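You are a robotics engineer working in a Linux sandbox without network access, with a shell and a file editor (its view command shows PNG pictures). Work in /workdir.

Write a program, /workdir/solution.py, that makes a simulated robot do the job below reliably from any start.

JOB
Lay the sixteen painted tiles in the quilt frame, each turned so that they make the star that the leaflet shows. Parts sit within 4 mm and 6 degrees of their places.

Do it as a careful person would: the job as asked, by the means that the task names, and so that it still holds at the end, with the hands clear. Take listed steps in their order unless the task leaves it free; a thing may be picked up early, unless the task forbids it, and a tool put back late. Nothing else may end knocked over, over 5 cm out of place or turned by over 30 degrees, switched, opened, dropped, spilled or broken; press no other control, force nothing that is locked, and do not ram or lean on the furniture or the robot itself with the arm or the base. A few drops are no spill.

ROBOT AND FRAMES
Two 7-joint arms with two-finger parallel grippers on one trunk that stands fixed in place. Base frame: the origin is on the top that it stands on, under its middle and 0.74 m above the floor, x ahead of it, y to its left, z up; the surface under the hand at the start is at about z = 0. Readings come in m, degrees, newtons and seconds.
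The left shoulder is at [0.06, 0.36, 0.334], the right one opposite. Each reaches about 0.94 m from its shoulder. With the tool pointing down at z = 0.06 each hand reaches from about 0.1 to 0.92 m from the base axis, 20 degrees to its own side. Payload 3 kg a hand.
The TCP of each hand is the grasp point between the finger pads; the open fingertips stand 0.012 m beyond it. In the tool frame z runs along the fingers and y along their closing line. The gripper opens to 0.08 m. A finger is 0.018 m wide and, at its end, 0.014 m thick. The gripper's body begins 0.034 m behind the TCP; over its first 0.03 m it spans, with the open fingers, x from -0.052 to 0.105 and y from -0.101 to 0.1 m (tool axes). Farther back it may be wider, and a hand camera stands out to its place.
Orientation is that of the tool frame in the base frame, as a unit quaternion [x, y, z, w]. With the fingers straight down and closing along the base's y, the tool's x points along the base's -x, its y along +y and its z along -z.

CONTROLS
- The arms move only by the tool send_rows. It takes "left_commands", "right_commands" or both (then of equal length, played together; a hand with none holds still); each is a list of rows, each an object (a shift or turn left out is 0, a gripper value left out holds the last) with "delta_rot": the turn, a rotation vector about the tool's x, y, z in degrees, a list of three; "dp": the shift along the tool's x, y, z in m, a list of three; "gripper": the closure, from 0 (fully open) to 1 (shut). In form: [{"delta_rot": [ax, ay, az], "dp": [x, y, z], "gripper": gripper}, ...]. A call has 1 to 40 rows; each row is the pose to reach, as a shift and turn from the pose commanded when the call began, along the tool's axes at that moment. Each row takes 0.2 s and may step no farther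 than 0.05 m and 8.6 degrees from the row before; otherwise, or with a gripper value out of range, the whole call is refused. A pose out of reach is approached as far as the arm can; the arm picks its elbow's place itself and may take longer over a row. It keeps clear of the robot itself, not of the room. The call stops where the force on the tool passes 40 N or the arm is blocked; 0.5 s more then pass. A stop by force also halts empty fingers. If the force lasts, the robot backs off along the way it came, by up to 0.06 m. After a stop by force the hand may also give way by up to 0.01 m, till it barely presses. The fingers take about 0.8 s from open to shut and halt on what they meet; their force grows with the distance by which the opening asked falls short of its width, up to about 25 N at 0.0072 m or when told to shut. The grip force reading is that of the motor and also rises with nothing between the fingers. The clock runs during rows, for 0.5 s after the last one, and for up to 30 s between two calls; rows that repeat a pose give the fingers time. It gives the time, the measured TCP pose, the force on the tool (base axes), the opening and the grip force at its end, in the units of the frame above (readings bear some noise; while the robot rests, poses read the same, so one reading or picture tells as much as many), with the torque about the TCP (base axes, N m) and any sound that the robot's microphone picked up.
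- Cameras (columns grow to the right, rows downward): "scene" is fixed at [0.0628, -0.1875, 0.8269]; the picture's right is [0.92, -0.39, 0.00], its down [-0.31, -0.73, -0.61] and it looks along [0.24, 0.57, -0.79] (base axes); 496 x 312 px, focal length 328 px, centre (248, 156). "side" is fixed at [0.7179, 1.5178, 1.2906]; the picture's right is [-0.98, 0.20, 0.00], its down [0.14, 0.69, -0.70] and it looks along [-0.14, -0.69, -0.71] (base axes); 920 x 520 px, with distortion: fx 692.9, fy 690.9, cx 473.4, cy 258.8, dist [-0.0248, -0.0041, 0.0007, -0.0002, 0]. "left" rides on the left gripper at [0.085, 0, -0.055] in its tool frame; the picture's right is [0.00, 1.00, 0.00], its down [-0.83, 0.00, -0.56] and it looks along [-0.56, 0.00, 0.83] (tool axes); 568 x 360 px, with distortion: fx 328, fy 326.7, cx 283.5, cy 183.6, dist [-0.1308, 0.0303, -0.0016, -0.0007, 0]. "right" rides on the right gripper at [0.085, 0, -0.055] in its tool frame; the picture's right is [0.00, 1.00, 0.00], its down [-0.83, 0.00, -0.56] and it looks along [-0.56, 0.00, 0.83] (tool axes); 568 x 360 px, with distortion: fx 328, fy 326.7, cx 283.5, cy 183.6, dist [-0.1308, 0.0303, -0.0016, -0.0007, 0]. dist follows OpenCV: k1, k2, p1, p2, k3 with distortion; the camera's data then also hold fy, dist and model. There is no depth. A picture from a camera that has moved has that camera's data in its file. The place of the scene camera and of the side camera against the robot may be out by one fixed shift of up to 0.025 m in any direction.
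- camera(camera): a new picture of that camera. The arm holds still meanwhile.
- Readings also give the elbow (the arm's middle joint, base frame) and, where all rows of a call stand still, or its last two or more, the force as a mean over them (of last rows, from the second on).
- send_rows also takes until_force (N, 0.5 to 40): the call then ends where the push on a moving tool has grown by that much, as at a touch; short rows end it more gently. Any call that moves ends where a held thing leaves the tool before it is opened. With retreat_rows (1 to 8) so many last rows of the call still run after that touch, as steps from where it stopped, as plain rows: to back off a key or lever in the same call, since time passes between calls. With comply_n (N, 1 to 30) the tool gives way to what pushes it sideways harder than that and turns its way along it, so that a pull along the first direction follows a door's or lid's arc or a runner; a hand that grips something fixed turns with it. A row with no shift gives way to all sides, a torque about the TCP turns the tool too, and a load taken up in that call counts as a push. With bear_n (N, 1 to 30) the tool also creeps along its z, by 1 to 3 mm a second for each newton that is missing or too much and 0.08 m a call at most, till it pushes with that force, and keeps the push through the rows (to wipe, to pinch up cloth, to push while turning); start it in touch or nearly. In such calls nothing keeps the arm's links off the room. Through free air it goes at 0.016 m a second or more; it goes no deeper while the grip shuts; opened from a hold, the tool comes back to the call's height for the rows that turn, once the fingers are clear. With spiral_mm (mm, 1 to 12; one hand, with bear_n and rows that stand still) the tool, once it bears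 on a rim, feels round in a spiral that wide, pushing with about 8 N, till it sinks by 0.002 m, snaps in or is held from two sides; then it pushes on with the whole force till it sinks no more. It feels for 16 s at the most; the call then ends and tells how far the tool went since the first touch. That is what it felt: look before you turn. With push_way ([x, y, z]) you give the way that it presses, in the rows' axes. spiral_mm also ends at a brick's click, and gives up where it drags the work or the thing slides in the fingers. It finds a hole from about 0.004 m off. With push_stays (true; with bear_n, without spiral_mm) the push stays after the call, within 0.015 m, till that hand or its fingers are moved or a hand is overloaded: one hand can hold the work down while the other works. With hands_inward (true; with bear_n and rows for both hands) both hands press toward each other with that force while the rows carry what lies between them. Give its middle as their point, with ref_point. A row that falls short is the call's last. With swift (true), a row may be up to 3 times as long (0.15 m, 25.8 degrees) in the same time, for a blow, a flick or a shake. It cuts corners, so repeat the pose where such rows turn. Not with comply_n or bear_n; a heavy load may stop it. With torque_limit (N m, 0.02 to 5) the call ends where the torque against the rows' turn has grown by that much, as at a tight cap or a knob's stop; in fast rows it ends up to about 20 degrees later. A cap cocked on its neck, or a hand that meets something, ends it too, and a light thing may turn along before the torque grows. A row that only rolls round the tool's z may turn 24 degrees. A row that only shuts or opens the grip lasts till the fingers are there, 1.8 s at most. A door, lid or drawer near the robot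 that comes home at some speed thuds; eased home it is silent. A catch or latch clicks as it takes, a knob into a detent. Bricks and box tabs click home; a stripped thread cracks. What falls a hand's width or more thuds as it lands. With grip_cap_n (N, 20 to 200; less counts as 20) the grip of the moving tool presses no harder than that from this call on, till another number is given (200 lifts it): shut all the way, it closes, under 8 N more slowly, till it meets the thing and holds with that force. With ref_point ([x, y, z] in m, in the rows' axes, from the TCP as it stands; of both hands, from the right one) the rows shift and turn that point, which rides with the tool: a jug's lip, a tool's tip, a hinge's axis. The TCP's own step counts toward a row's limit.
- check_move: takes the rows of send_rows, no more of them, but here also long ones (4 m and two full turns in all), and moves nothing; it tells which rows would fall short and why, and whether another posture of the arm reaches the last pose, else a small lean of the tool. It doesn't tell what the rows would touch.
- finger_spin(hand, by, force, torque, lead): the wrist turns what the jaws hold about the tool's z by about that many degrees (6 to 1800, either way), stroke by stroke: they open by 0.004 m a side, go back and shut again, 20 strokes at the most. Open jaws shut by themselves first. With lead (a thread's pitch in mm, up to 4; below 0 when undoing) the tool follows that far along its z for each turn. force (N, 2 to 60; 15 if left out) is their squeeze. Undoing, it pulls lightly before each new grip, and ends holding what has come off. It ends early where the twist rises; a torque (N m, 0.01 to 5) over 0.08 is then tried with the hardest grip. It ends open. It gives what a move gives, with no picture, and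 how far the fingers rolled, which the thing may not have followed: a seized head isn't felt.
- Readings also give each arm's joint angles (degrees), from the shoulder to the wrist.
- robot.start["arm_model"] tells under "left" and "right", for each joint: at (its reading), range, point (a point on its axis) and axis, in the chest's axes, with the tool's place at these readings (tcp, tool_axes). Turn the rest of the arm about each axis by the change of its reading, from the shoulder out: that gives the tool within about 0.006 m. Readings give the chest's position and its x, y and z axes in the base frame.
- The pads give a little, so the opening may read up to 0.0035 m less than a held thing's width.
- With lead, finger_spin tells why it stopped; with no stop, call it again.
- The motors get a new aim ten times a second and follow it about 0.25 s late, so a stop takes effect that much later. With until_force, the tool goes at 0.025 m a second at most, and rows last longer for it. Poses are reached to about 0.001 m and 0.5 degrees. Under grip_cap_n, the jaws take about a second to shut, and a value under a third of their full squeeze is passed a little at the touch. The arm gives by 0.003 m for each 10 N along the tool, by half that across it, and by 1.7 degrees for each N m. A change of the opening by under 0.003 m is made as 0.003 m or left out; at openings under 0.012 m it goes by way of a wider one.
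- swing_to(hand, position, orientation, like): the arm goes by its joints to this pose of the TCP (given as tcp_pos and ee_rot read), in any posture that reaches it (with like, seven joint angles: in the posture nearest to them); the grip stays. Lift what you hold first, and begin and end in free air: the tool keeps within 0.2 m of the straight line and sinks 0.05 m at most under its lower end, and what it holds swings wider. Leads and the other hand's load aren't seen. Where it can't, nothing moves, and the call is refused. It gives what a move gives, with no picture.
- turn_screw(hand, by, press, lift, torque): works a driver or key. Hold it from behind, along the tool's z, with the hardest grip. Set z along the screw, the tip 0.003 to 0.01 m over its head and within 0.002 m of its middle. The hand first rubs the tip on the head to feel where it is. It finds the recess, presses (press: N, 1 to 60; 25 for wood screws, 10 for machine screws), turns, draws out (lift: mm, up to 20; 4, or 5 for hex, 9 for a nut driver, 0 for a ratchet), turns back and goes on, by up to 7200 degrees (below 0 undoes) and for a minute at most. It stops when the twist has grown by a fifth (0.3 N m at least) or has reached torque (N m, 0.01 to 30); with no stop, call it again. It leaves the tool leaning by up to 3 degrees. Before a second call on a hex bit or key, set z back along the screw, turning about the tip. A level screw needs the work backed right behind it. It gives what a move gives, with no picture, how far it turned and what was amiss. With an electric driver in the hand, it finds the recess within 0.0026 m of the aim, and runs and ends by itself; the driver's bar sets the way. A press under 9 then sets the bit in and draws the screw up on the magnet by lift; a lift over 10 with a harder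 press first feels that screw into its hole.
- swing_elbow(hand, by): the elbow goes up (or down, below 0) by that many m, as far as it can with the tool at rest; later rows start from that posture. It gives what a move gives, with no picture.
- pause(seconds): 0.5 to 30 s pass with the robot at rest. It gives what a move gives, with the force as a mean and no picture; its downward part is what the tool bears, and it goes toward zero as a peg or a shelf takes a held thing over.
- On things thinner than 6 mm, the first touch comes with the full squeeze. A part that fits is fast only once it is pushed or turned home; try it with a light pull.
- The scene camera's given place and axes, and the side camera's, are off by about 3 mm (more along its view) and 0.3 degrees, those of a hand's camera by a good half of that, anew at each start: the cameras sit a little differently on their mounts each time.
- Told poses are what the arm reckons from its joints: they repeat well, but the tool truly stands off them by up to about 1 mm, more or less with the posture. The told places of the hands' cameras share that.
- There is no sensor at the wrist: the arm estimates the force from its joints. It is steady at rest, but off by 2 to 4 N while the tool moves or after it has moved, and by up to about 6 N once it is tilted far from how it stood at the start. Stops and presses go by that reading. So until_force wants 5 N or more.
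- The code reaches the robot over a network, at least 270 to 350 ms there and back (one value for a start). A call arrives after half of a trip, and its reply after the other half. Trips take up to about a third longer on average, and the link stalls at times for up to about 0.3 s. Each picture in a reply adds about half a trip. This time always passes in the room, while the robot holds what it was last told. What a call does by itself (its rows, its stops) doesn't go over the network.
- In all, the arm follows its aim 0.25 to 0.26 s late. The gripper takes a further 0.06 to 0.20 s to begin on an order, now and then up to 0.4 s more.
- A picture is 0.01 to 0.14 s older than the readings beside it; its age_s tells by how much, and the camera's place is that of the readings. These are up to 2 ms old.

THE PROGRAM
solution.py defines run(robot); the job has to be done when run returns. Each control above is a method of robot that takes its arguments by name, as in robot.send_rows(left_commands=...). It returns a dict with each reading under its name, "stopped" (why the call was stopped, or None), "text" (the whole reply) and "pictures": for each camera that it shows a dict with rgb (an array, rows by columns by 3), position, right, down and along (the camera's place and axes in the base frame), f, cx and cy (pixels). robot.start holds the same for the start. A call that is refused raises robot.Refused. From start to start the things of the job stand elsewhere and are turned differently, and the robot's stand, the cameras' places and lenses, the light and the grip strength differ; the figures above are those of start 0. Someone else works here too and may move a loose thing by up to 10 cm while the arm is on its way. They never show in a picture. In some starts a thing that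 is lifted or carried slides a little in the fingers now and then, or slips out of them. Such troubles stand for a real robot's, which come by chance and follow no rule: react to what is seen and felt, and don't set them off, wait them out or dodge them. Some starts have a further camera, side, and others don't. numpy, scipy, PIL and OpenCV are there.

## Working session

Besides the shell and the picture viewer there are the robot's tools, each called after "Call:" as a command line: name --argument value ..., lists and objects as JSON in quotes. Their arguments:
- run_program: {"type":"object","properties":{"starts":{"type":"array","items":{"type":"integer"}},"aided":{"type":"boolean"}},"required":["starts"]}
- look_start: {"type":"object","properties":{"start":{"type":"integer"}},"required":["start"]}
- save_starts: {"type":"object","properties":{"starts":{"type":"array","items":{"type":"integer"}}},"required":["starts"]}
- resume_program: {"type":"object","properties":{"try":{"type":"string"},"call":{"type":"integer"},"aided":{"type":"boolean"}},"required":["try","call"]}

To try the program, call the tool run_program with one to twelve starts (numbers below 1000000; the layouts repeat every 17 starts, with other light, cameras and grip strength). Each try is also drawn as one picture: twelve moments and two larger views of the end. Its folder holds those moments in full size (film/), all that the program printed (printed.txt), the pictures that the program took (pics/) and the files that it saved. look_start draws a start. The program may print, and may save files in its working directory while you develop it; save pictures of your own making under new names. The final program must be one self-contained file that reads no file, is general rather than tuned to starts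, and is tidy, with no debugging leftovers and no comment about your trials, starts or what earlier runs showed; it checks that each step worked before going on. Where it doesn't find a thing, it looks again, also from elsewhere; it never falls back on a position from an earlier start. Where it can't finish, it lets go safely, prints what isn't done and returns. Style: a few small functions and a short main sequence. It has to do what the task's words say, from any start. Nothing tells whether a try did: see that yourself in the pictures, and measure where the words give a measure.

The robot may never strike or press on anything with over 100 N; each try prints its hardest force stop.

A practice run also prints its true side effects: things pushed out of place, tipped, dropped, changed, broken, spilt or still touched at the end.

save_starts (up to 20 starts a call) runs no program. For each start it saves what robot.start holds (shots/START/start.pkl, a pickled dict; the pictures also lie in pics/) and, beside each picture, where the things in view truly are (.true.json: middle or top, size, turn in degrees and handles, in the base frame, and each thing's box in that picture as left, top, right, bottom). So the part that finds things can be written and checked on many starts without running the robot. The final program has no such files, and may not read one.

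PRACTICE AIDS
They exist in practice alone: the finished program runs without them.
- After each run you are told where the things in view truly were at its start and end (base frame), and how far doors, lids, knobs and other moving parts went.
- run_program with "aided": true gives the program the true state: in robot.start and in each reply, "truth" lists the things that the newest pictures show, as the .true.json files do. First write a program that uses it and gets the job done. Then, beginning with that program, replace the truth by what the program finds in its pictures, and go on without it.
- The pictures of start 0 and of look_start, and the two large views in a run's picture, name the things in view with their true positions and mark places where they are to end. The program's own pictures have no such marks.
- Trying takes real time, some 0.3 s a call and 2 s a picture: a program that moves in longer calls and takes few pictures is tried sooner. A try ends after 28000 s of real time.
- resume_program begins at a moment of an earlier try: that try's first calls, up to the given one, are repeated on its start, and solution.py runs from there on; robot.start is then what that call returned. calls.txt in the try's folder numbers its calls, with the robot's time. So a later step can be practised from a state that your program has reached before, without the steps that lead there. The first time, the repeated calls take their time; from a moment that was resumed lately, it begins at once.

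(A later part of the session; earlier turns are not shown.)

View /workdir/tmp/lay.png

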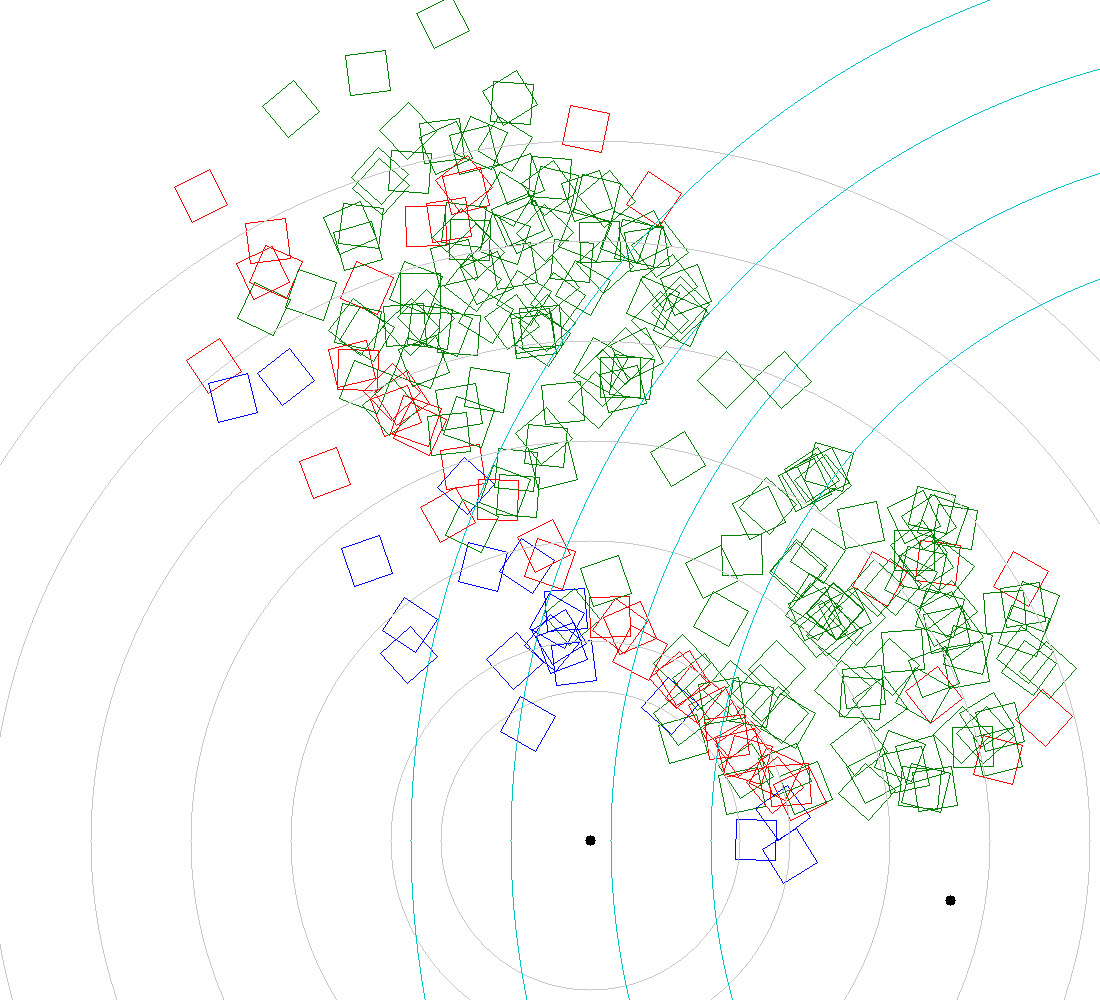

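```bash
cd /workdir; mkdir -p dev; cat > dev/base.py <<'E'
import numpy as np, cv2, pickle
from scipy.spatial.transform import Rotation as Rot

def down(yaw, pitch=0.0):
    return (Rot.from_euler('z', yaw, degrees=True) * Rot.from_euler('y', 180 + pitch, degrees=True)).as_matrix()

class Bot:
    def __init__(s, robot):
        s.r = robot; s.last = robot.start; s.shots = []
    def pose(s, h):
        return np.array(s.last[h + '_tcp_pos']), Rot.from_quat(s.last[h + '_ee_rot']).as_matrix()
    def rows(s, h, p, R, step=0.04):
        p0, R0 = s.pose(h)
        dp = R0.T @ (np.array(p) - p0); rv = Rot.from_matrix(R0.T @ R).as_rotvec(degrees=True)
        n = int(max(1, np.ceil(np.linalg.norm(dp) / step), np.ceil(np.linalg.norm(rv) / 8)))
        return [dict(dp=list(dp * k / n), delta_rot=list(rv * k / n)) for k in range(1, n + 1)]
    def move(s, h, p, R, step=0.04, **kw):
        s.last = s.r.send_rows(**{h + '_commands': s.rows(h, p, R, step)}, **kw)
        q, Q = s.pose(h)
        print('move', h, np.round(p, 4), 'err', np.round((q - p) * 1000, 2), np.round(Rot.from_matrix(Q @ R.T).as_rotvec(degrees=True), 2), s.last['stopped'], s.last[h + '_joint angles'], s.last[h+'_force'], s.last['clock'], list(s.last['pictures']))
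        return s.last
    def grip(s, h, g, **kw):
        s.last = s.r.send_rows(**{h + '_commands': [dict(gripper=g)]}, **kw)
        print('grip', g, s.last[h + '_gripper_width'], s.last[h + '_gripper_force'], s.last['clock'])
    def shot(s, h, tag=''):
        r = s.r.camera(camera=h)
        s.shots.append(dict(tag=tag, hand=h, pic=r['pictures'][h], reply={k: v for k, v in r.items() if k != 'pictures'}, last={k: v for k, v in s.last.items() if k != 'pictures'}))
        return r
    def save(s):
        pickle.dump(s.shots, open('shots.pkl', 'wb'))
E
cat > dev/e1.py <<'E'
def run(robot):
    b = Bot(robot)
    r = b.move('right', [0.40, -0.25, 0.33], down(0)); print(r['text'])
    c = np.array([0.46, 0.32, 0.0]); yaw = -40
    u = np.array([np.cos(np.radians(yaw)), np.sin(np.radians(yaw)), 0]); v = np.array([-u[1], u[0], 0])
    b.move('left', c + [0, 0, 0.26], down(yaw)); r = b.shot('left'); print(r['text'], r.keys())
    b.move('left', c + 0.02*u + [0, 0, 0.24], down(yaw, -30)); b.shot('left')
    b.move('left', c + 0.08*u - 0.09*v + [0, 0, 0.13], down(yaw, -20)); b.shot('left')
    b.move('left', c + 0.08*u + 0.07*v + [0, 0, 0.13], down(yaw, -20)); b.shot('left')
    for y in (0, 90, -90):
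        b.move('left', c + [0, 0, 0.15], down(yaw)); 
        b.move('left', c + [0, 0, 0.15], down(yaw + y)); b.shot('left')
    b.move('left', c + [0, 0, 0.07], down(yaw)); b.shot('left')
    b.move('left', c + 0.04*u+ [0, 0, 0.15], down(yaw, 34)); b.shot('left')
    r = robot.check_move(left_commands=b.rows('left', [0.2, 0.3, 0.03], down(-20))); print(r)
    b.save()
E
cat dev/base.py dev/e1.py > solution.py
```

```text
(no output)
```

Call:
run_program --starts '[0]' --aided true

```text
start 0: the program ran to its end; ended at 37 s after 23 calls; force stops 0; side effects: none; picture: runs/002_start0/film.png
truly, at the start (base frame, m): quilt tile middle [0.639, 0.378, 0.016], turned 84.0 degrees; quilt tile middle [0.109, 0.208, 0.016], turned 12.0 degrees; quilt tile middle [0.228, 0.016, 0.016], turned 20.0 degrees; quilt tile middle [0.152, 0.091, 0.016], turned 38.0 degrees; quilt tile middle [0.584, 0.464, 0.016], turned 148.0 degrees; quilt tile middle [0.328, 0.238, 0.016], turned -63.0 degrees; quilt tile middle [0.573, 0.592, 0.016], turned -101.0 degrees; quilt tile middle [0.756, 0.445, 0.016], turned 149.0 degrees; quilt tile middle [0.179, 0.162, 0.016], turned 61.0 degrees; quilt tile middle [0.612, 0.534, 0.016], turned 158.0 degrees; quilt tile middle [0.337, 0.012, 0.014], turned 172.0 degrees; quilt tile middle [0.385, 0.502, 0.015], turned -151.0 degrees; quilt tile middle [0.419, 0.141, 0.016], turned -59.0 degrees; quilt tile middle [0.674, 0.589, 0.016], turned 173.0 degrees; quilt tile middle [0.591, 0.686, 0.016], turned -25.0 degrees; quilt tile middle [0.283, 0.378, 0.016], turned -50.0 degrees
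truly, at the end (base frame, m): quilt tile middle [0.639, 0.378, 0.016], turned 84.0 degrees; quilt tile middle [0.109, 0.208, 0.016], turned 12.0 degrees; quilt tile middle [0.228, 0.016, 0.016], turned 20.0 degrees; quilt tile middle [0.152, 0.091, 0.016], turned 38.0 degrees; quilt tile middle [0.584, 0.464, 0.016], turned 148.0 degrees; quilt tile middle [0.328, 0.238, 0.016], turned -63.0 degrees; quilt tile middle [0.573, 0.592, 0.016], turned -101.0 degrees; quilt tile middle [0.756, 0.445, 0.016], turned 149.0 degrees; quilt tile middle [0.179, 0.162, 0.016], turned 61.0 degrees; quilt tile middle [0.612, 0.534, 0.016], turned 158.0 degrees; quilt tile middle [0.337, 0.012, 0.014], turned 172.0 degrees; quilt tile middle [0.385, 0.502, 0.015], turned -151.0 degrees; quilt tile middle [0.419, 0.141, 0.016], turned -59.0 degrees; quilt tile middle [0.674, 0.589, 0.016], turned 173.0 degrees; quilt tile middle [0.591, 0.686, 0.016], turned -25.0 degrees; quilt tile middle [0.283, 0.378, 0.016], turned -50.0 degrees
ar posture reaches the last pose from here)', 'left hand would fall short': 'row 7, 8 (row 7: joint 4 at its end (1 is at the shoulder); short by 0.037 m and 5.0 degrees; no clear posture reaches the last pose from here)', 'truth': [{'name': 'quilt tile', 'centre': [0.639, 0.378, 0.016], 'size': [0.04, 0.04, 0.016], 'yaw': 84.0, 'tilt': 0, 'foot_top_z': [0.008, 0.024]}, {'name': 'quilt tile', 'centre': [0.109, 0.208, 0.016], 'size': [0.04, 0.04, 0.016], 'yaw': 12.0, 'tilt': 0, 'foot_top_z': [0.008, 0.024]}, {'name': 'quilt tile', 'centre': [0.228, 0.016, 0.016], 'size': [0.04, 0.04, 0.016], 'yaw': 20.0, 'tilt': 0, 'foot_top_z': [0.008, 0.024]}, {'name': 'quilt tile', 'centre': [0.152, 0.091, 0.016], 'size': [0.04, 0.04, 0.016], 'yaw': 38.0, 'tilt': 0,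 'foot_top_z': [0.008, 0.024]}, {'name': 'quilt tile', 'centre': [0.584, 0.464, 0.016], 'size': [0.04, 0.04, 0.016], 'yaw': 148.0, 'tilt': 0, 'foot_top_z': [0.008, 0.024]}, {'name': 'quilt tile', 'centre': [0.328, 0.238, 0.016], 'size': [0.04, 0.04, 0.016], 'yaw': -63.0, 'tilt': 0, 'foot_top_z': [0.008, 0.024]}, {'name': 'quilt tile', 'centre': [0.573, 0.592, 0.016], 'size': [0.04, 0.04, 0.016], 'yaw': -101.0, 'tilt': 0, 'foot_top_z': [0.008, 0.024]}, {'name': 'quilt tile', 'centre': [0.756, 0.445, 0.016], 'size': [0.04, 0.04, 0.016], 'yaw': 149.0, 'tilt': 0, 'foot_top_z': [0.008, 0.024]}, {'name': 'quilt tile', 'centre': [0.179, 0.162, 0.016], 'size': [0.04, 0.04, 0.016], 'yaw': 61.0, 'tilt': 0, 'foot_top_z': [0.008, 0.024]}, {'name': 'quilt tile', 'centre': [0.612, 0.534, 0.016], 'size': [0.04, 0.04, 0.016], 'yaw': 158.0, 'tilt': 0, 'foot_top_z': [0.008, 0.024]}, {'name': 'quilt tile', 'centre': [0.337, 0.012, 0.014], 'size': [0.04, 0.04, 0.016], 'yaw': 172.0, 'tilt': 15, 'foot_top_z': [0.0, 0.029]}, {'name': 'quilt tile', 'centre': [0.385, 0.502, 0.015], 'size': [0.04, 0.04, 0.016], 'yaw': -151.0, 'tilt': 18, 'foot_top_z': [0.0, 0.03]}, {'name': 'quilt tile', 'centre': [0.419, 0.141, 0.016], 'size': [0.04, 0.04, 0.016], 'yaw': -59.0, 'tilt': 0, 'foot_top_z': [0.008, 0.024]}, {'name': 'quilt tile', 'centre': [0.674, 0.589, 0.016], 'size': [0.04, 0.04, 0.016], 'yaw': 173.0, 'tilt': 0, 'foot_top_z': [0.008, 0.024]}, {'name': 'quilt tile', 'centre': [0.591, 0.686, 0.016], 'size': [0.04, 0.04, 0.016], 'yaw': -25.0, 'tilt': 0, 'foot_top_z': [0.008, 0.024]}, {'name': 'quilt tile', 'centre': [0.283, 0.378, 0.016], 'size': [0.04, 0.04, 0.016], 'yaw': -50.0, 'tilt': 0, 'foot_top_z': [0.008, 0.024]}], 'pictures': {}}
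```

```bash
cd /workdir/runs/002_start0; ls . pics film; cut -c1-420 printed.txt; cat calls.txt | cut -c1-150 | head -8
```

```text
.:
calls.txt
film
film.png
pics
printed.txt
shots.pkl
solution.py

film:
00_0s.png
01_6s.png
02_6s.png
03_11s.png
04_16s.png
05_16s.png
06_22s.png
07_22s.png
08_30s.png
09_36s.png
10_36s.png
11_37s.png

pics:
000_left.json
000_left.png
000_right.json
000_right.png
000_scene.json
000_scene.png
000_side.json
000_side.png
004_left.json
004_left.png
006_left.json
006_left.png
009_left.json
009_left.png
011_left.json
011_left.png
015_left.json
015_left.png
019_left.json
019_left.png
023_left.json
023_left.png
025_left.json
025_left.png
028_left.json
028_left.png
move right [ 0.4  -0.25  0.33] err [1.3 0.1 0.7] [0. 0. 0.] None [25.2, -34.2, -6.8, 151.4, -4.2, 62.6, 21.5] [0.1, 2.4, -0.8] 3.5 []
clock: 3.5
left_tcp_pos: [0.4692, 0.5131, 0.2871]
left_ee_rot: [-0.002, 1.0, 0.0, -0.002]
left_force: [-0.3, 0.0, 0.0]
left_moment: [0.03, -0.06, 0.01]
left_gripper_width: 0.0801
left_gripper_force: 0.0
left_joint angles: [-21.6, -15.7, 1.1, 142.9, 0.3, 53.0, -20.5]
left_elbow: [0.055, 0.356, 0.6611]
right_tcp_pos: [0.4013, -0.2499, 0.3307]
right_ee_rot: [0.0, 1.0, 0.0, 0.0]
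right_force: [0.1, 2.4, -0.8]
right_moment: [-0.22, 0.09, -0.46]
right_gripper_width: 0.0801
right_gripper_force: 0.0
right_joint angles: [25.2, -34.2, -6.8, 151.4, -4.2, 62.6, 21.5]
right_elbow: [-0.0353, -0.4147, 0.642]
right joints allow a turn about the tool's z of: [140.0, -280.0]
chest position: [-0.0001, 0.0, 0.334]
chest axes: [[1.0, -0.0001, 0.0], [0.0001, 1.0, 0.0], [0.0, 0.0, 1.0]]
move left [0.46 0.32 0.26] err [ 0.  -0.4 -0.4] [-0.11  0.04 -0.13] None [-3.9, -19.8, 9.7, 151.0, 4.5, 48.7, -37.8] [0.0, 0.8, 0.0] 5.5 []
taken dict_keys(['stopped', 'text', 'taken', 'truth', 'pictures'])
move left [0.4753 0.3071 0.24  ] err [-0.12  0.86  0.4 ] [ 0.24 -0.44  0.14] None [18.5, -21.0, -10.2, 162.9, 45.2, 16.2, -73.3] [-2.8, 1.0, -0.8] 7.9 []
move left [0.4634 0.1996 0.13  ] err [-0.33 -0.13  0.8 ] [-0.23  0.22 -0.09] None [33.4, 3.8, -3.0, 154.7, 64.0, 4.2, -72.7] [-1.1, 1.1, 0.1] 10.9 []
move left [0.5663 0.3222 0.13  ] err [-0.78  0.9   0.4 ] [-0.23  0.22 -0.09] None [20.2, 11.9, -12.9, 141.5, 54.2, 16.6, -83.1] [-1.3, 1.5, 0.4] 13.4 []
move left [0.46 0.32 0.15] err [ 0.9 -1.7 -0.9] [ 0.43 -0.16  0.23] None [29.4, -4.4, -24.1, 155.7, -4.7, 28.3, -30.2] [0.0, 0.2, -0.2] 16.4 []
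move left [0.46 0.32 0.15] err [ 0.2 -0.3  0.2] [-0.11  0.04  0.23] None [29.4, -4.7, -24.4, 155.7, -3.9, 28.7, -31.2] [0.8, 0.3, 0.3] 17.5 []
move left [0.46 0.32 0.15] err [-0.4 -0.2  0. ] [ 0.04  0.11 -0.24] None [29.4, -4.7, -24.4, 155.8, -4.0, 28.6, -31.7] [0.7, 0.5, 0.7] 19.1 []
move left [0.46 0.32 0.15] err [ 0.1  0.1 -0.3] [-0.2   0.16 -0.05] None [22.2, -4.4, -17.0, 155.8, -2.5, 28.6, 57.4] [-0.7, 0.1, 1.1] 22.4 []
move left [0.46 0.32 0.15] err [-0.5  0.2  0.1] [ 0.32 -0.12 -0.39] None [26.0, -4.7, -21.0, 156.0, -4.2, 28.3, -31.6] [0.2, 0.7, -0.2] 26.3 []
move left [0.46 0.32 0.15] err [ 0.1  0.  -0.3] [-0.21 -0.1   0.31] None [30.5, -4.7, -25.6, 155.9, -3.8, 28.3, -121.3] [-0.1, -0.2, -0.7] 29.6 []
move left [0.46 0.32 0.07] err [0.7 0.6 0.4] [-0.11  0.04  0.23] None [36.5, 12.3, -26.3, 154.3, 21.1, 15.5, -49.4] [0.2, 0.8, 1.1] 33.4 []
move left [0.4906 0.2943 0.15  ] err [-0.44 -0.99 -0.5 ] [ 0.16 -0.01 -0.28] None [52.5, 18.8, -38.6, 127.2, -4.1, 68.6, -25.6] [2.9, 0.8, -0.5] 36.1 []
{'stopped': None, 'text': 'left hand would fall short: row 7, 8 (row 7: joint 4 at its end (1 is at the shoulder); short by 0.037 m and 5.0 degrees; no clear posture reaches the last pose from here)', 'left hand would fall short': 'row 7, 8 (row 7: joint 4 at its end (1 is at the shoulder); short by 0.037 m and 5.0 degrees; no clear posture reaches the last pose from here)', 'truth': [{'name': 'quilt tile', 'centre':
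1 3.5 s send_rows
2 5.5 s send_rows
3 6.0 s camera
4 7.9 s send_rows
5 8.3 s camera
6 10.9 s send_rows
7 11.2 s camera
8 13.4 s send_rows
```

View /workdir/runs/002_start0/film.png

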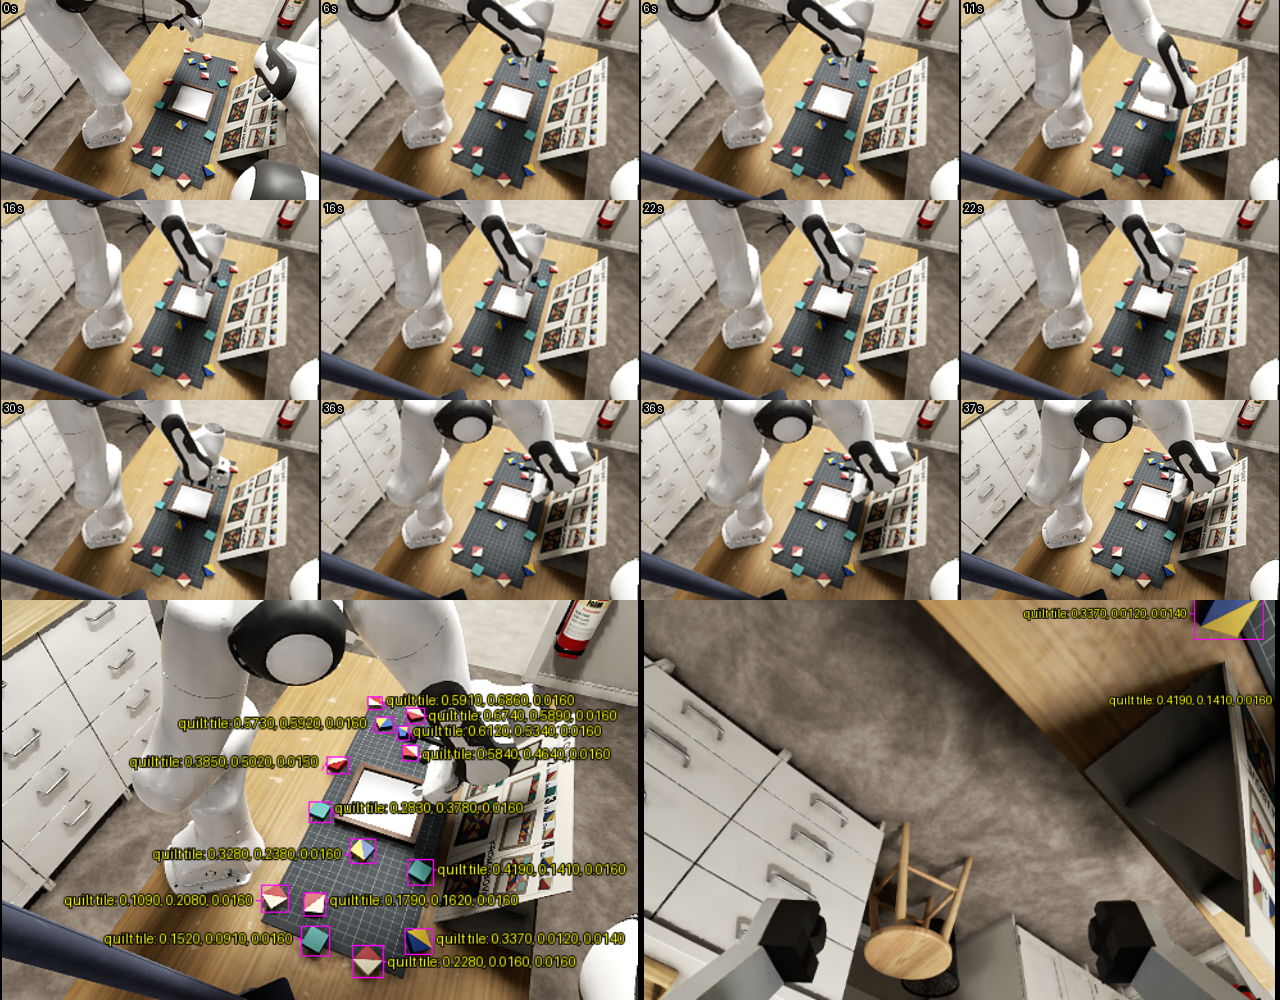

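```bash
cd /workdir; python3 -c "
import pickle,cv2,numpy as np
S=pickle.load(open('runs/002_start0/shots.pkl','rb'))
I=[s['pic']['rgb'][::-1,::-1,::-1] for s in S]
cv2.imwrite('tmp/a.png',np.vstack([cv2.resize(I[1],None,fx=2.5,fy=2.5,interpolation=cv2.INTER_CUBIC),cv2.resize(np.hstack([I[3],I[2]]),None,fx=1.25,fy=1.25,interpolation=cv2.INTER_CUBIC)]))
cv2.imwrite('tmp/b.png',np.vstack([np.hstack([I[0],I[4],I[5]]),np.hstack([I[6],I[7],I[8]])]))
"
```

```text
(no output)
```

View /workdir/tmp/a.png

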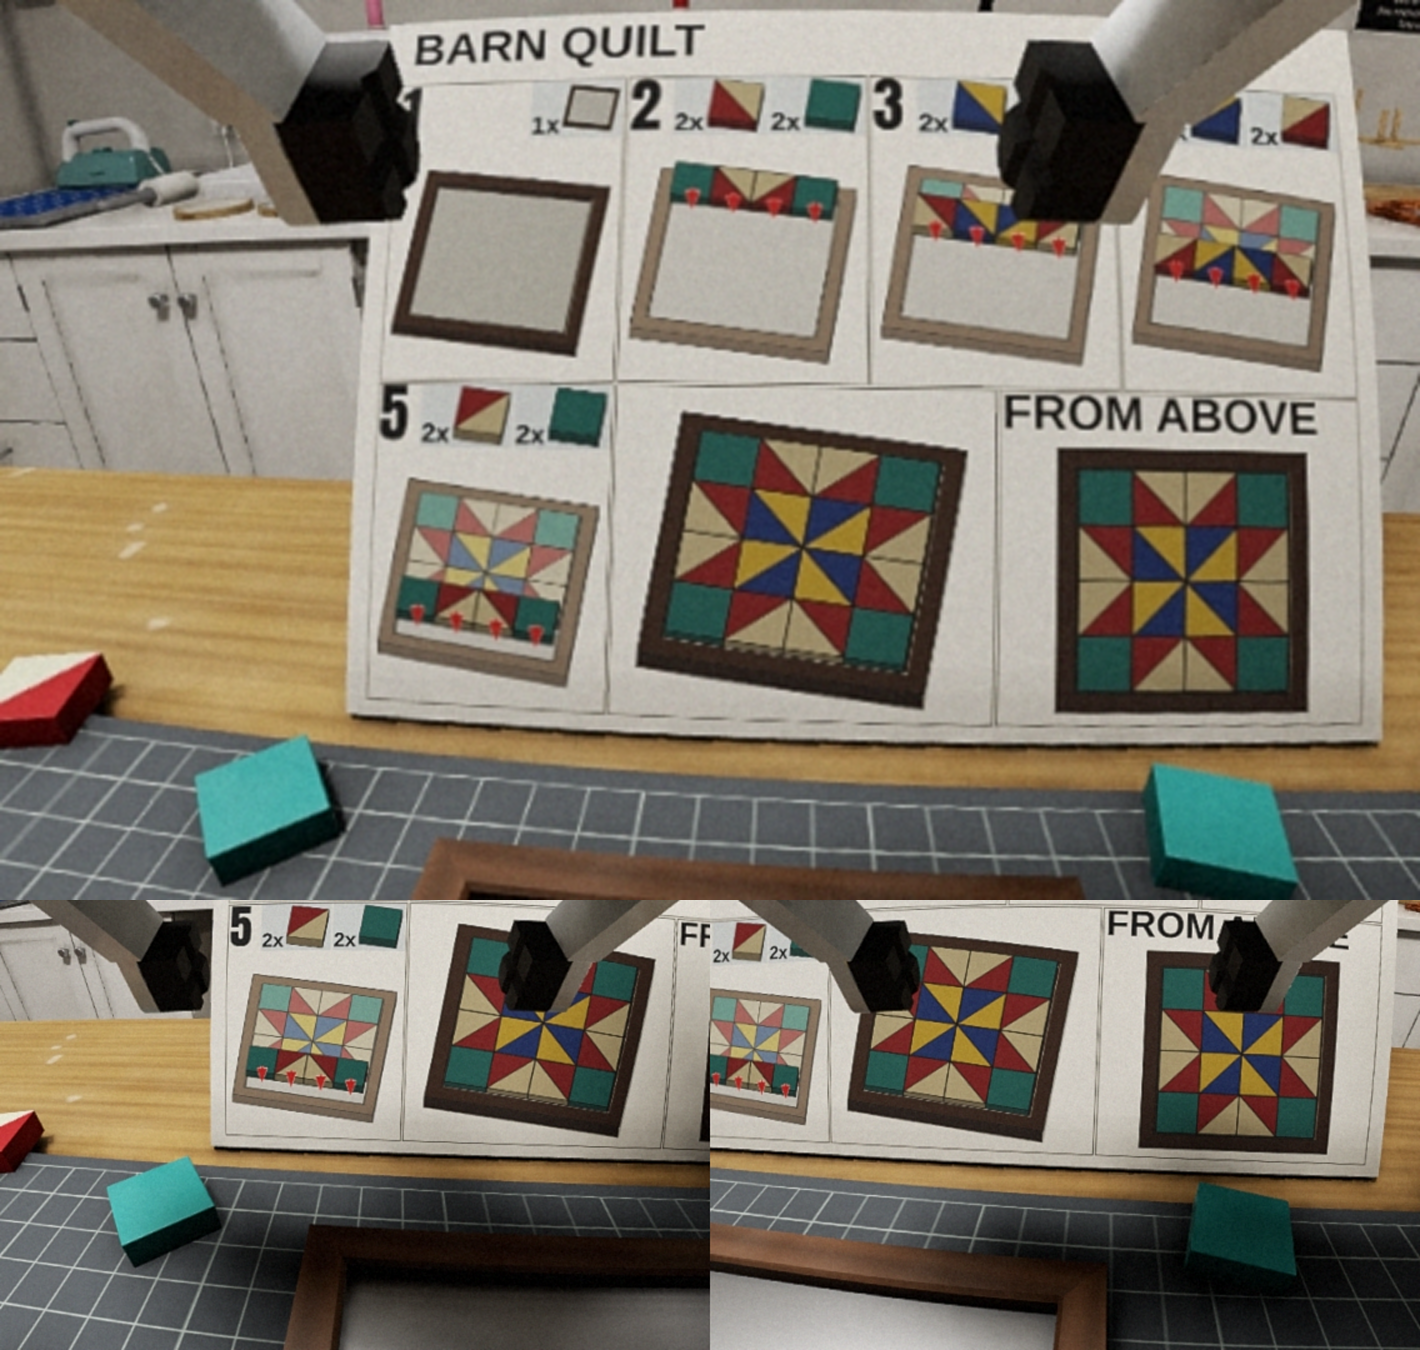

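View /workdir/tmp/b.png

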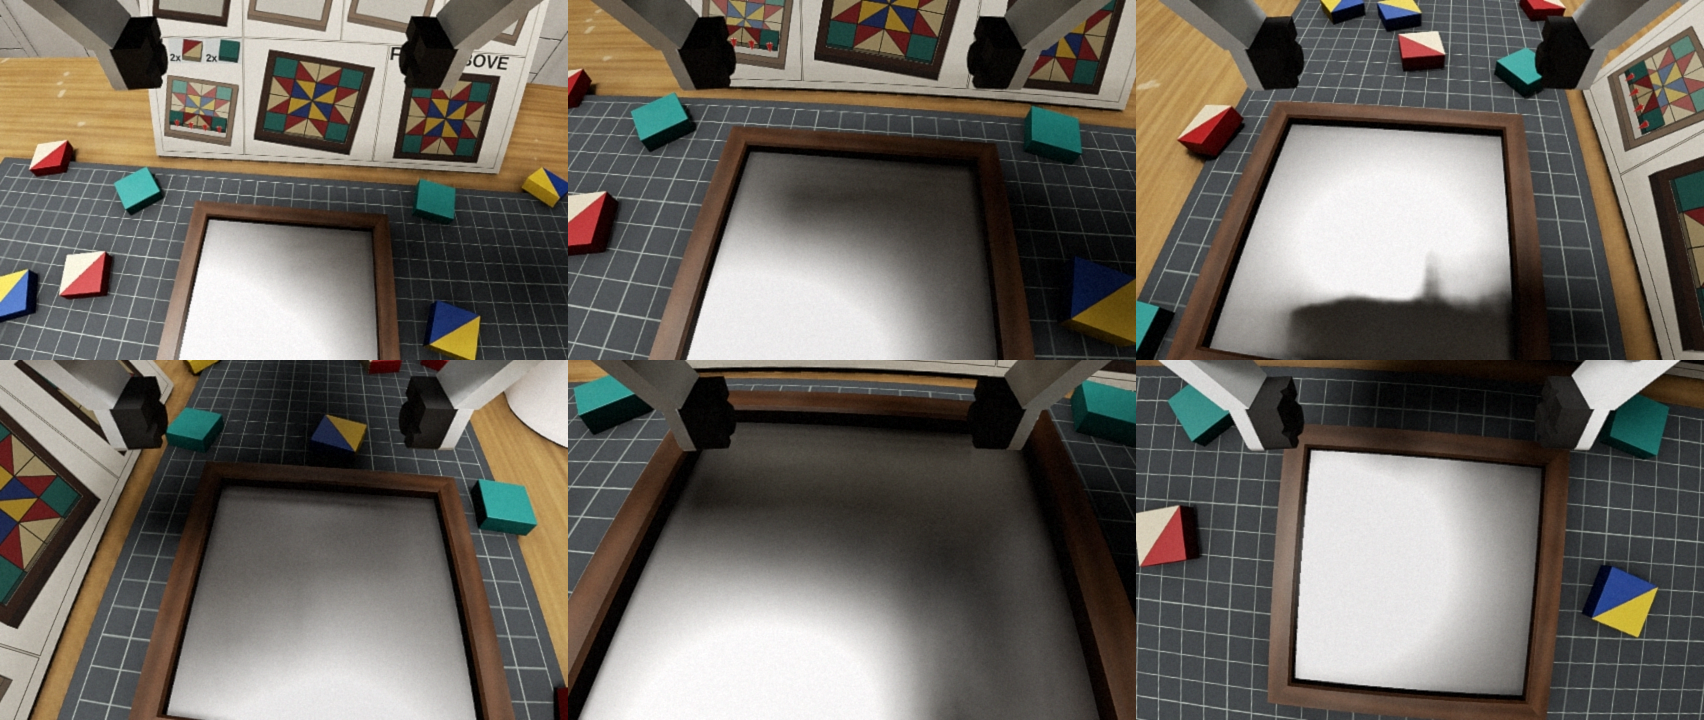

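```bash
cd /workdir; cat > dev/cam.py <<'E'
import numpy as np, cv2, pickle
def axes(p):
    M=np.array([p['right'],p['down'],p['along']]);U,_,V=np.linalg.svd(M);return U@V
def project(p,X):
    c=(np.asarray(X)-p['position'])@axes(p).T
    x,y=c[...,0]/c[...,2],c[...,1]/c[...,2]
    k1,k2,p1,p2,k3=p.get('dist',np.zeros(5));r=x*x+y*y;g=1+r*(k1+r*(k2+r*k3))
    return np.stack([p['cx']+p['f']*(x*g+2*p1*x*y+p2*(r+2*x*x)),p['cy']+p.get('fy',p['f'])*(y*g+p1*(r+2*y*y)+2*p2*x*y)],-1)
def rect(p,o,u,v,w,h,res):
    a,b=np.meshgrid((np.arange(w)-w/2)*res,(np.arange(h)-h/2)*res)
    q=project(p,o+a[...,None]*u+b[...,None]*v).astype(np.float32)
    return cv2.remap(p['rgb'],q[...,0],q[...,1],cv2.INTER_CUBIC)
E
cat > tmp/r.py <<'E'
import sys; sys.path.insert(0,'dev')
from cam import *
S=pickle.load(open('runs/002_start0/shots.pkl','rb'))
a=np.radians(-43.5);u=np.array([np.cos(a),np.sin(a),0]);v=np.array([-u[1],u[0],0])
I=[rect(S[k]['pic'],np.array([.452,.313,.024]),-v,-u,500,500,.0005)[...,::-1] for k in (4,5,6,8,0,7)]
I=[(255*(i/255.)**.6).astype(np.uint8) for i in I]
cv2.imwrite('tmp/a.png',np.vstack([np.hstack(I[:3]),np.hstack(I[3:])]))
I=[]
for i in range(17):
    s=pickle.load(open(f'shots/{i}/start.pkl','rb'))
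    a=np.radians(-43.5);u=np.array([np.cos(a),np.sin(a),0]);v=np.array([-u[1],u[0],0])
    up=u*.5+np.array([0,0,.866])
    I.append(rect(s['pictures']['side'],np.array([.452,.313,0])+.185*u+.08*up-0.03*v,-v,-up,300,220,.001)[...,::-1])
I.append(I[0]*0)
cv2.imwrite('tmp/b.png',np.vstack([np.hstack(I[k*6:k*6+6]) for k in range(3)]))
E
python3 tmp/r.py
```

```text
(no output)
```

View /workdir/tmp/a.png

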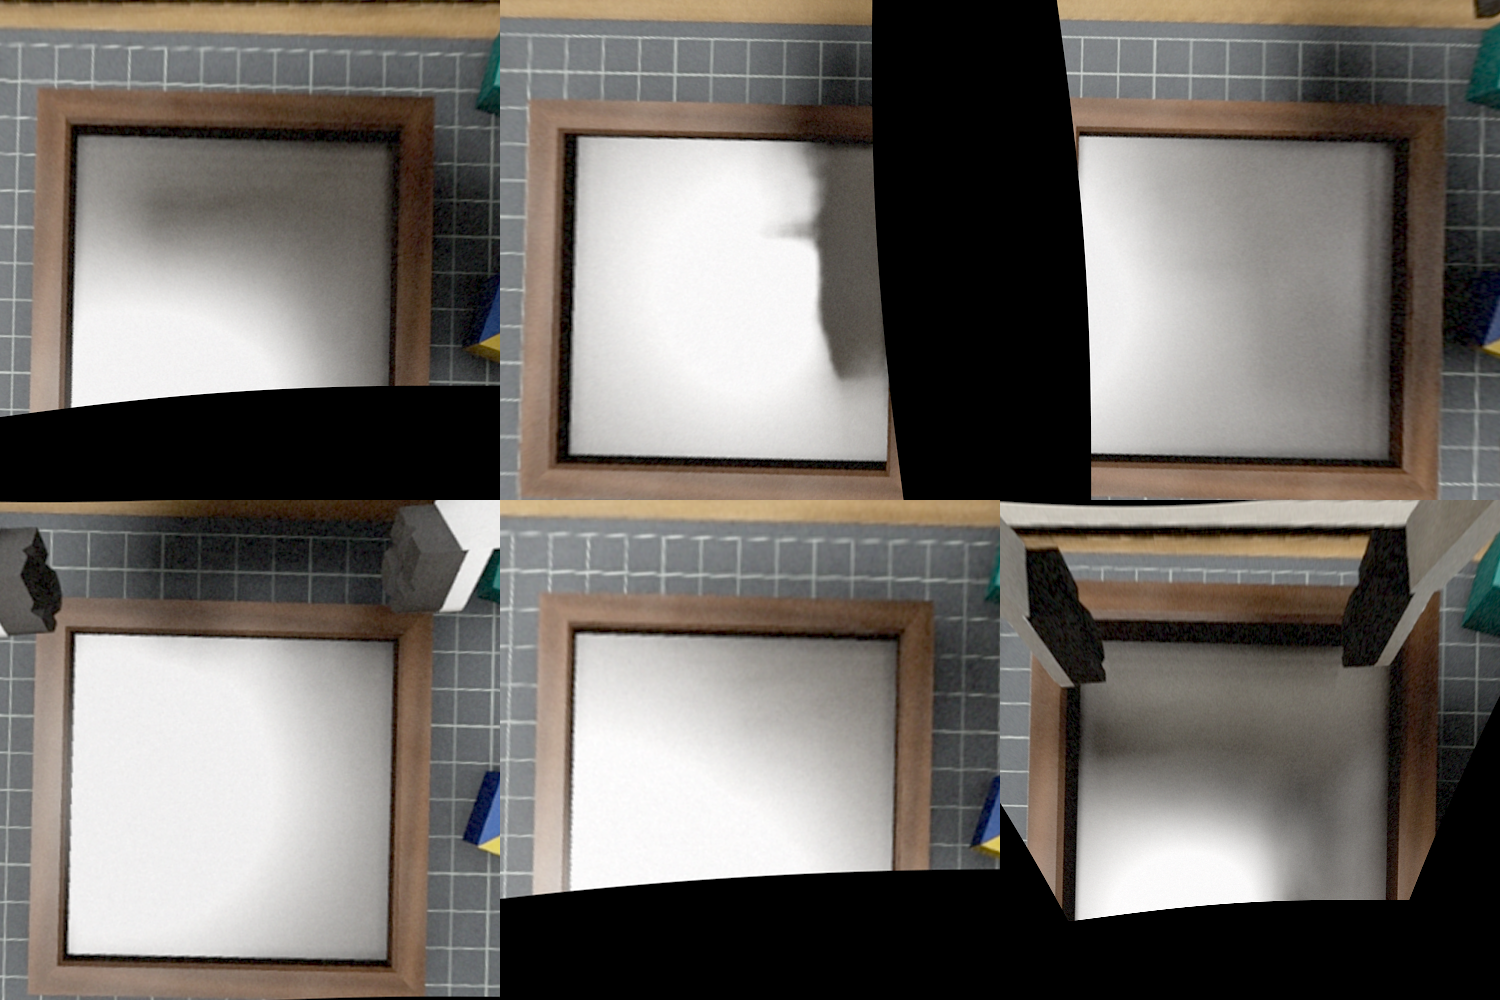

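View /workdir/tmp/b.png

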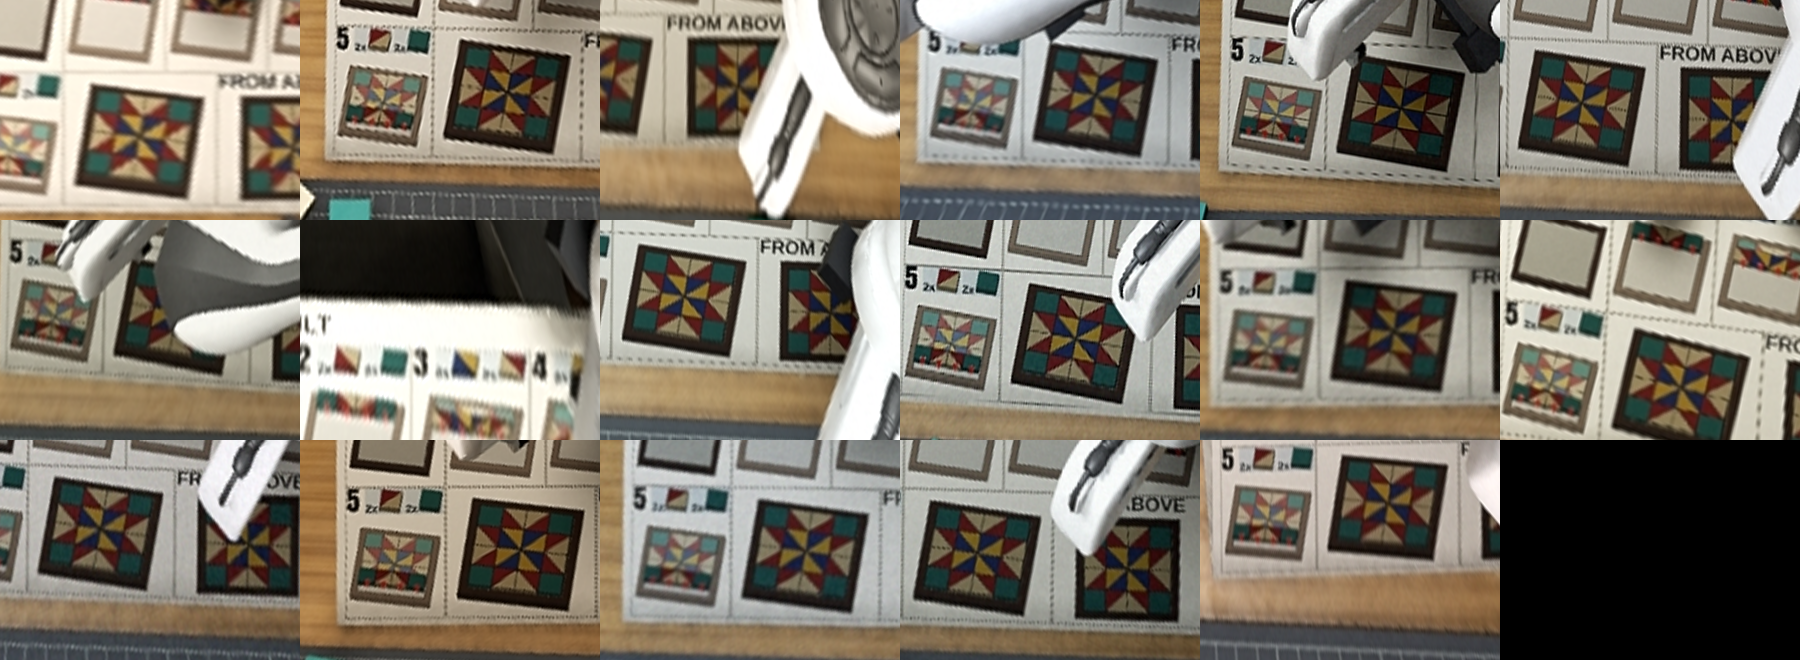

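```bash
cd /workdir; cat > tmp/r.py <<'E'
import sys; sys.path.insert(0,'dev')
from cam import *
from scipy.optimize import least_squares
from scipy.ndimage import gaussian_filter1d as gf
from scipy.spatial.transform import Rotation as Rot
S=pickle.load(open('runs/002_start0/shots.pkl','rb'))
a0=np.radians(-43.5);u=np.array([np.cos(a0),np.sin(a0),0]);v=np.array([-u[1],u[0],0])
c0=np.array([.452,.313,0])+v*.009-u*.025
def samp(p,X):
    q=project(p,X).astype(np.float32)
    ok=(q[...,0]>1)&(q[...,0]<566)&(q[...,1]>1)&(q[...,1]<358)&~((q[...,1]>265)&(abs(q[...,0]-284)>110))
    return cv2.remap(p['rgb'].astype(np.float32),q[...,0],q[...,1],cv2.INTER_LINEAR),ok
x=np.array([c0[0],c0[1],a0-np.radians(1.4), .101,.021, .085,.018,.012, 0,0,0,0,0,0])
def cam(s,x):
    p=dict(s['pic']);A=axes(p)
    p['position']=p['position']+A.T@x[8:11]; A=Rot.from_rotvec(x[11:14]).as_matrix()@A
    p['right'],p['down'],p['along']=A;return p
def line(x,side,kind,t):
    a=x[2]+side*np.pi/2;n=np.array([np.cos(a),np.sin(a),0]);d=np.array([-n[1],n[0],0])
    w,z=[(x[3],x[4]),(x[5],x[6]),(x[5],x[7])][kind]
    return np.array([x[0],x[1],z])+w*n+np.asarray(t)[...,None]*d,n,d
for it,rng in enumerate([.003,.002,.0015,.001]):
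    obs=[]
    for k in (0,2,3,4,5,6,7,8):
        p=cam(S[k],x)
        for side in range(4):
            for kind in range(3):
                for t0 in np.linspace(-.06,.06,5):
                    X,n,d=line(x,side,kind,t0+np.linspace(-.015,.015,31))
                    out=(p['position']-X[15])@n
                    if kind==0 and out>-0.005: continue
                    if kind>0 and out>-0.04: continue
                    o=np.linspace(-rng,rng,41)
                    I,ok=samp(p,X[:,None]+o[None,:,None]*n)
                    if not ok.all(): continue
                    I=I.mean(0)
                    f=[-(I[:,0]-I[:,2]),I[:,0],-I[:,1]][kind]
                    g=np.gradient(f); j=g.argmax(); w=np.clip(g-g.max()*.5,0,None)
                    if g.max()<=0: continue
                    e=(w*o).sum()/w.sum()
                    q=project(p,X[15]+e*n); tq=project(p,X[15]+e*n+d*.001)-q; nq=np.array([-tq[1],tq[0]])/np.linalg.norm(tq)
                    obs.append((k,side,kind,t0,q,nq))
    def res(x):
        C={k:cam(S[k],x) for k in range(9)}
        return np.r_[[(project(C[k],line(x,s,kd,t)[0])-q)@nq for k,s,kd,t,q,nq in obs],x[8:11]/.0015*.3,x[11:]/.003*.3]
    r=least_squares(res,x,loss='soft_l1',f_scale=.3,x_scale=.001);x=r.x
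    print(len(obs),np.round(x*1000,2),np.degrees(x[2]),np.median(abs(r.fun)))
import json
p=cam(S[7],x);cv2.imwrite('tmp/a.png',cv2.resize((255*(S[3]['pic']['rgb'][::-1,::-1,::-1][240:,200:420]/255.)**.5).astype(np.uint8),None,fx=4,fy=4,interpolation=cv2.INTER_CUBIC))
im=S[8]['pic']['rgb'][250:,:,::-1];im=np.hstack([im[:,30:200],im[:,370:540]])
cv2.imwrite('tmp/b.png',cv2.resize((255*(im/255.)**.5).astype(np.uint8),None,fx=4,fy=4,interpolation=cv2.INTER_CUBIC))
for s in S[:5]:
    R=Rot.from_quat(s['last']['left_ee_rot']).as_matrix();print(R.T@(s['pic']['position']-s['last']['left_tcp_pos']),R.T@s['pic']['along'],R.T@s['pic']['right'])
E
python3 tmp/r.py
```

```text
250 [ 4.3977e+02  3.3699e+02 -7.8621e+02  9.9950e+01  2.3500e+01  8.4070e+01
  2.1620e+01  1.3210e+01  5.7000e-01 -1.4000e-01 -7.0000e-01 -1.3300e+00
  5.8000e+00 -3.0000e+00] -45.04643603556369 0.4721957877961833
253 [ 4.3997e+02  3.3696e+02 -7.8540e+02  9.8870e+01  2.5480e+01  8.3700e+01
  2.2590e+01  1.3510e+01  1.4000e-01 -3.1000e-01 -3.8000e-01 -9.3000e-01
  3.7500e+00 -3.6200e+00] -44.999862874964045 0.42995545933252816
253 [ 4.4018e+02  3.3691e+02 -7.8621e+02  9.7900e+01  2.7240e+01  8.3020e+01
  2.3600e+01  1.4740e+01  7.0000e-02 -1.9000e-01 -1.1000e-01 -1.7400e+00
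  3.2100e+00 -4.6300e+00] -45.04660435069119 0.46635206829944253
250 [ 4.4013e+02  3.3687e+02 -7.8686e+02  9.7590e+01  2.8060e+01  8.2560e+01
  2.4370e+01  1.5810e+01 -3.8000e-01  3.1000e-01 -2.0000e-01 -3.8700e+00
  1.5200e+00 -5.1400e+00] -45.08347999014357 0.27653051175996024
[ 0.08468086 -0.000769   -0.0564568 ] [-5.62593177e-01  3.64160557e-04  8.26787152e-01] [1.71541139e-03 9.99926447e-01 7.19780142e-04]
[ 0.08367547 -0.00063245 -0.0560709 ] [-5.60634423e-01 -3.84869257e-04  8.28100752e-01] [4.95622892e-04 1.00000673e+00 8.40688889e-04]
[ 0.08410943 -0.00092838 -0.0559044 ] [-5.62513652e-01 -1.12919076e-05  8.26820229e-01] [5.93874602e-04 1.00003524e+00 4.05305609e-04]
[ 0.08333622 -0.00049189 -0.05605143] [-0.55983777  0.00300312  0.82870251] [-0.00433833  0.9999373  -0.00652606]
[ 0.08394168 -0.00065535 -0.055956  ] [-5.60698393e-01  3.16208651e-04  8.28082642e-01] [-9.99226882e-04  1.00003155e+00 -9.80884627e-04]
```

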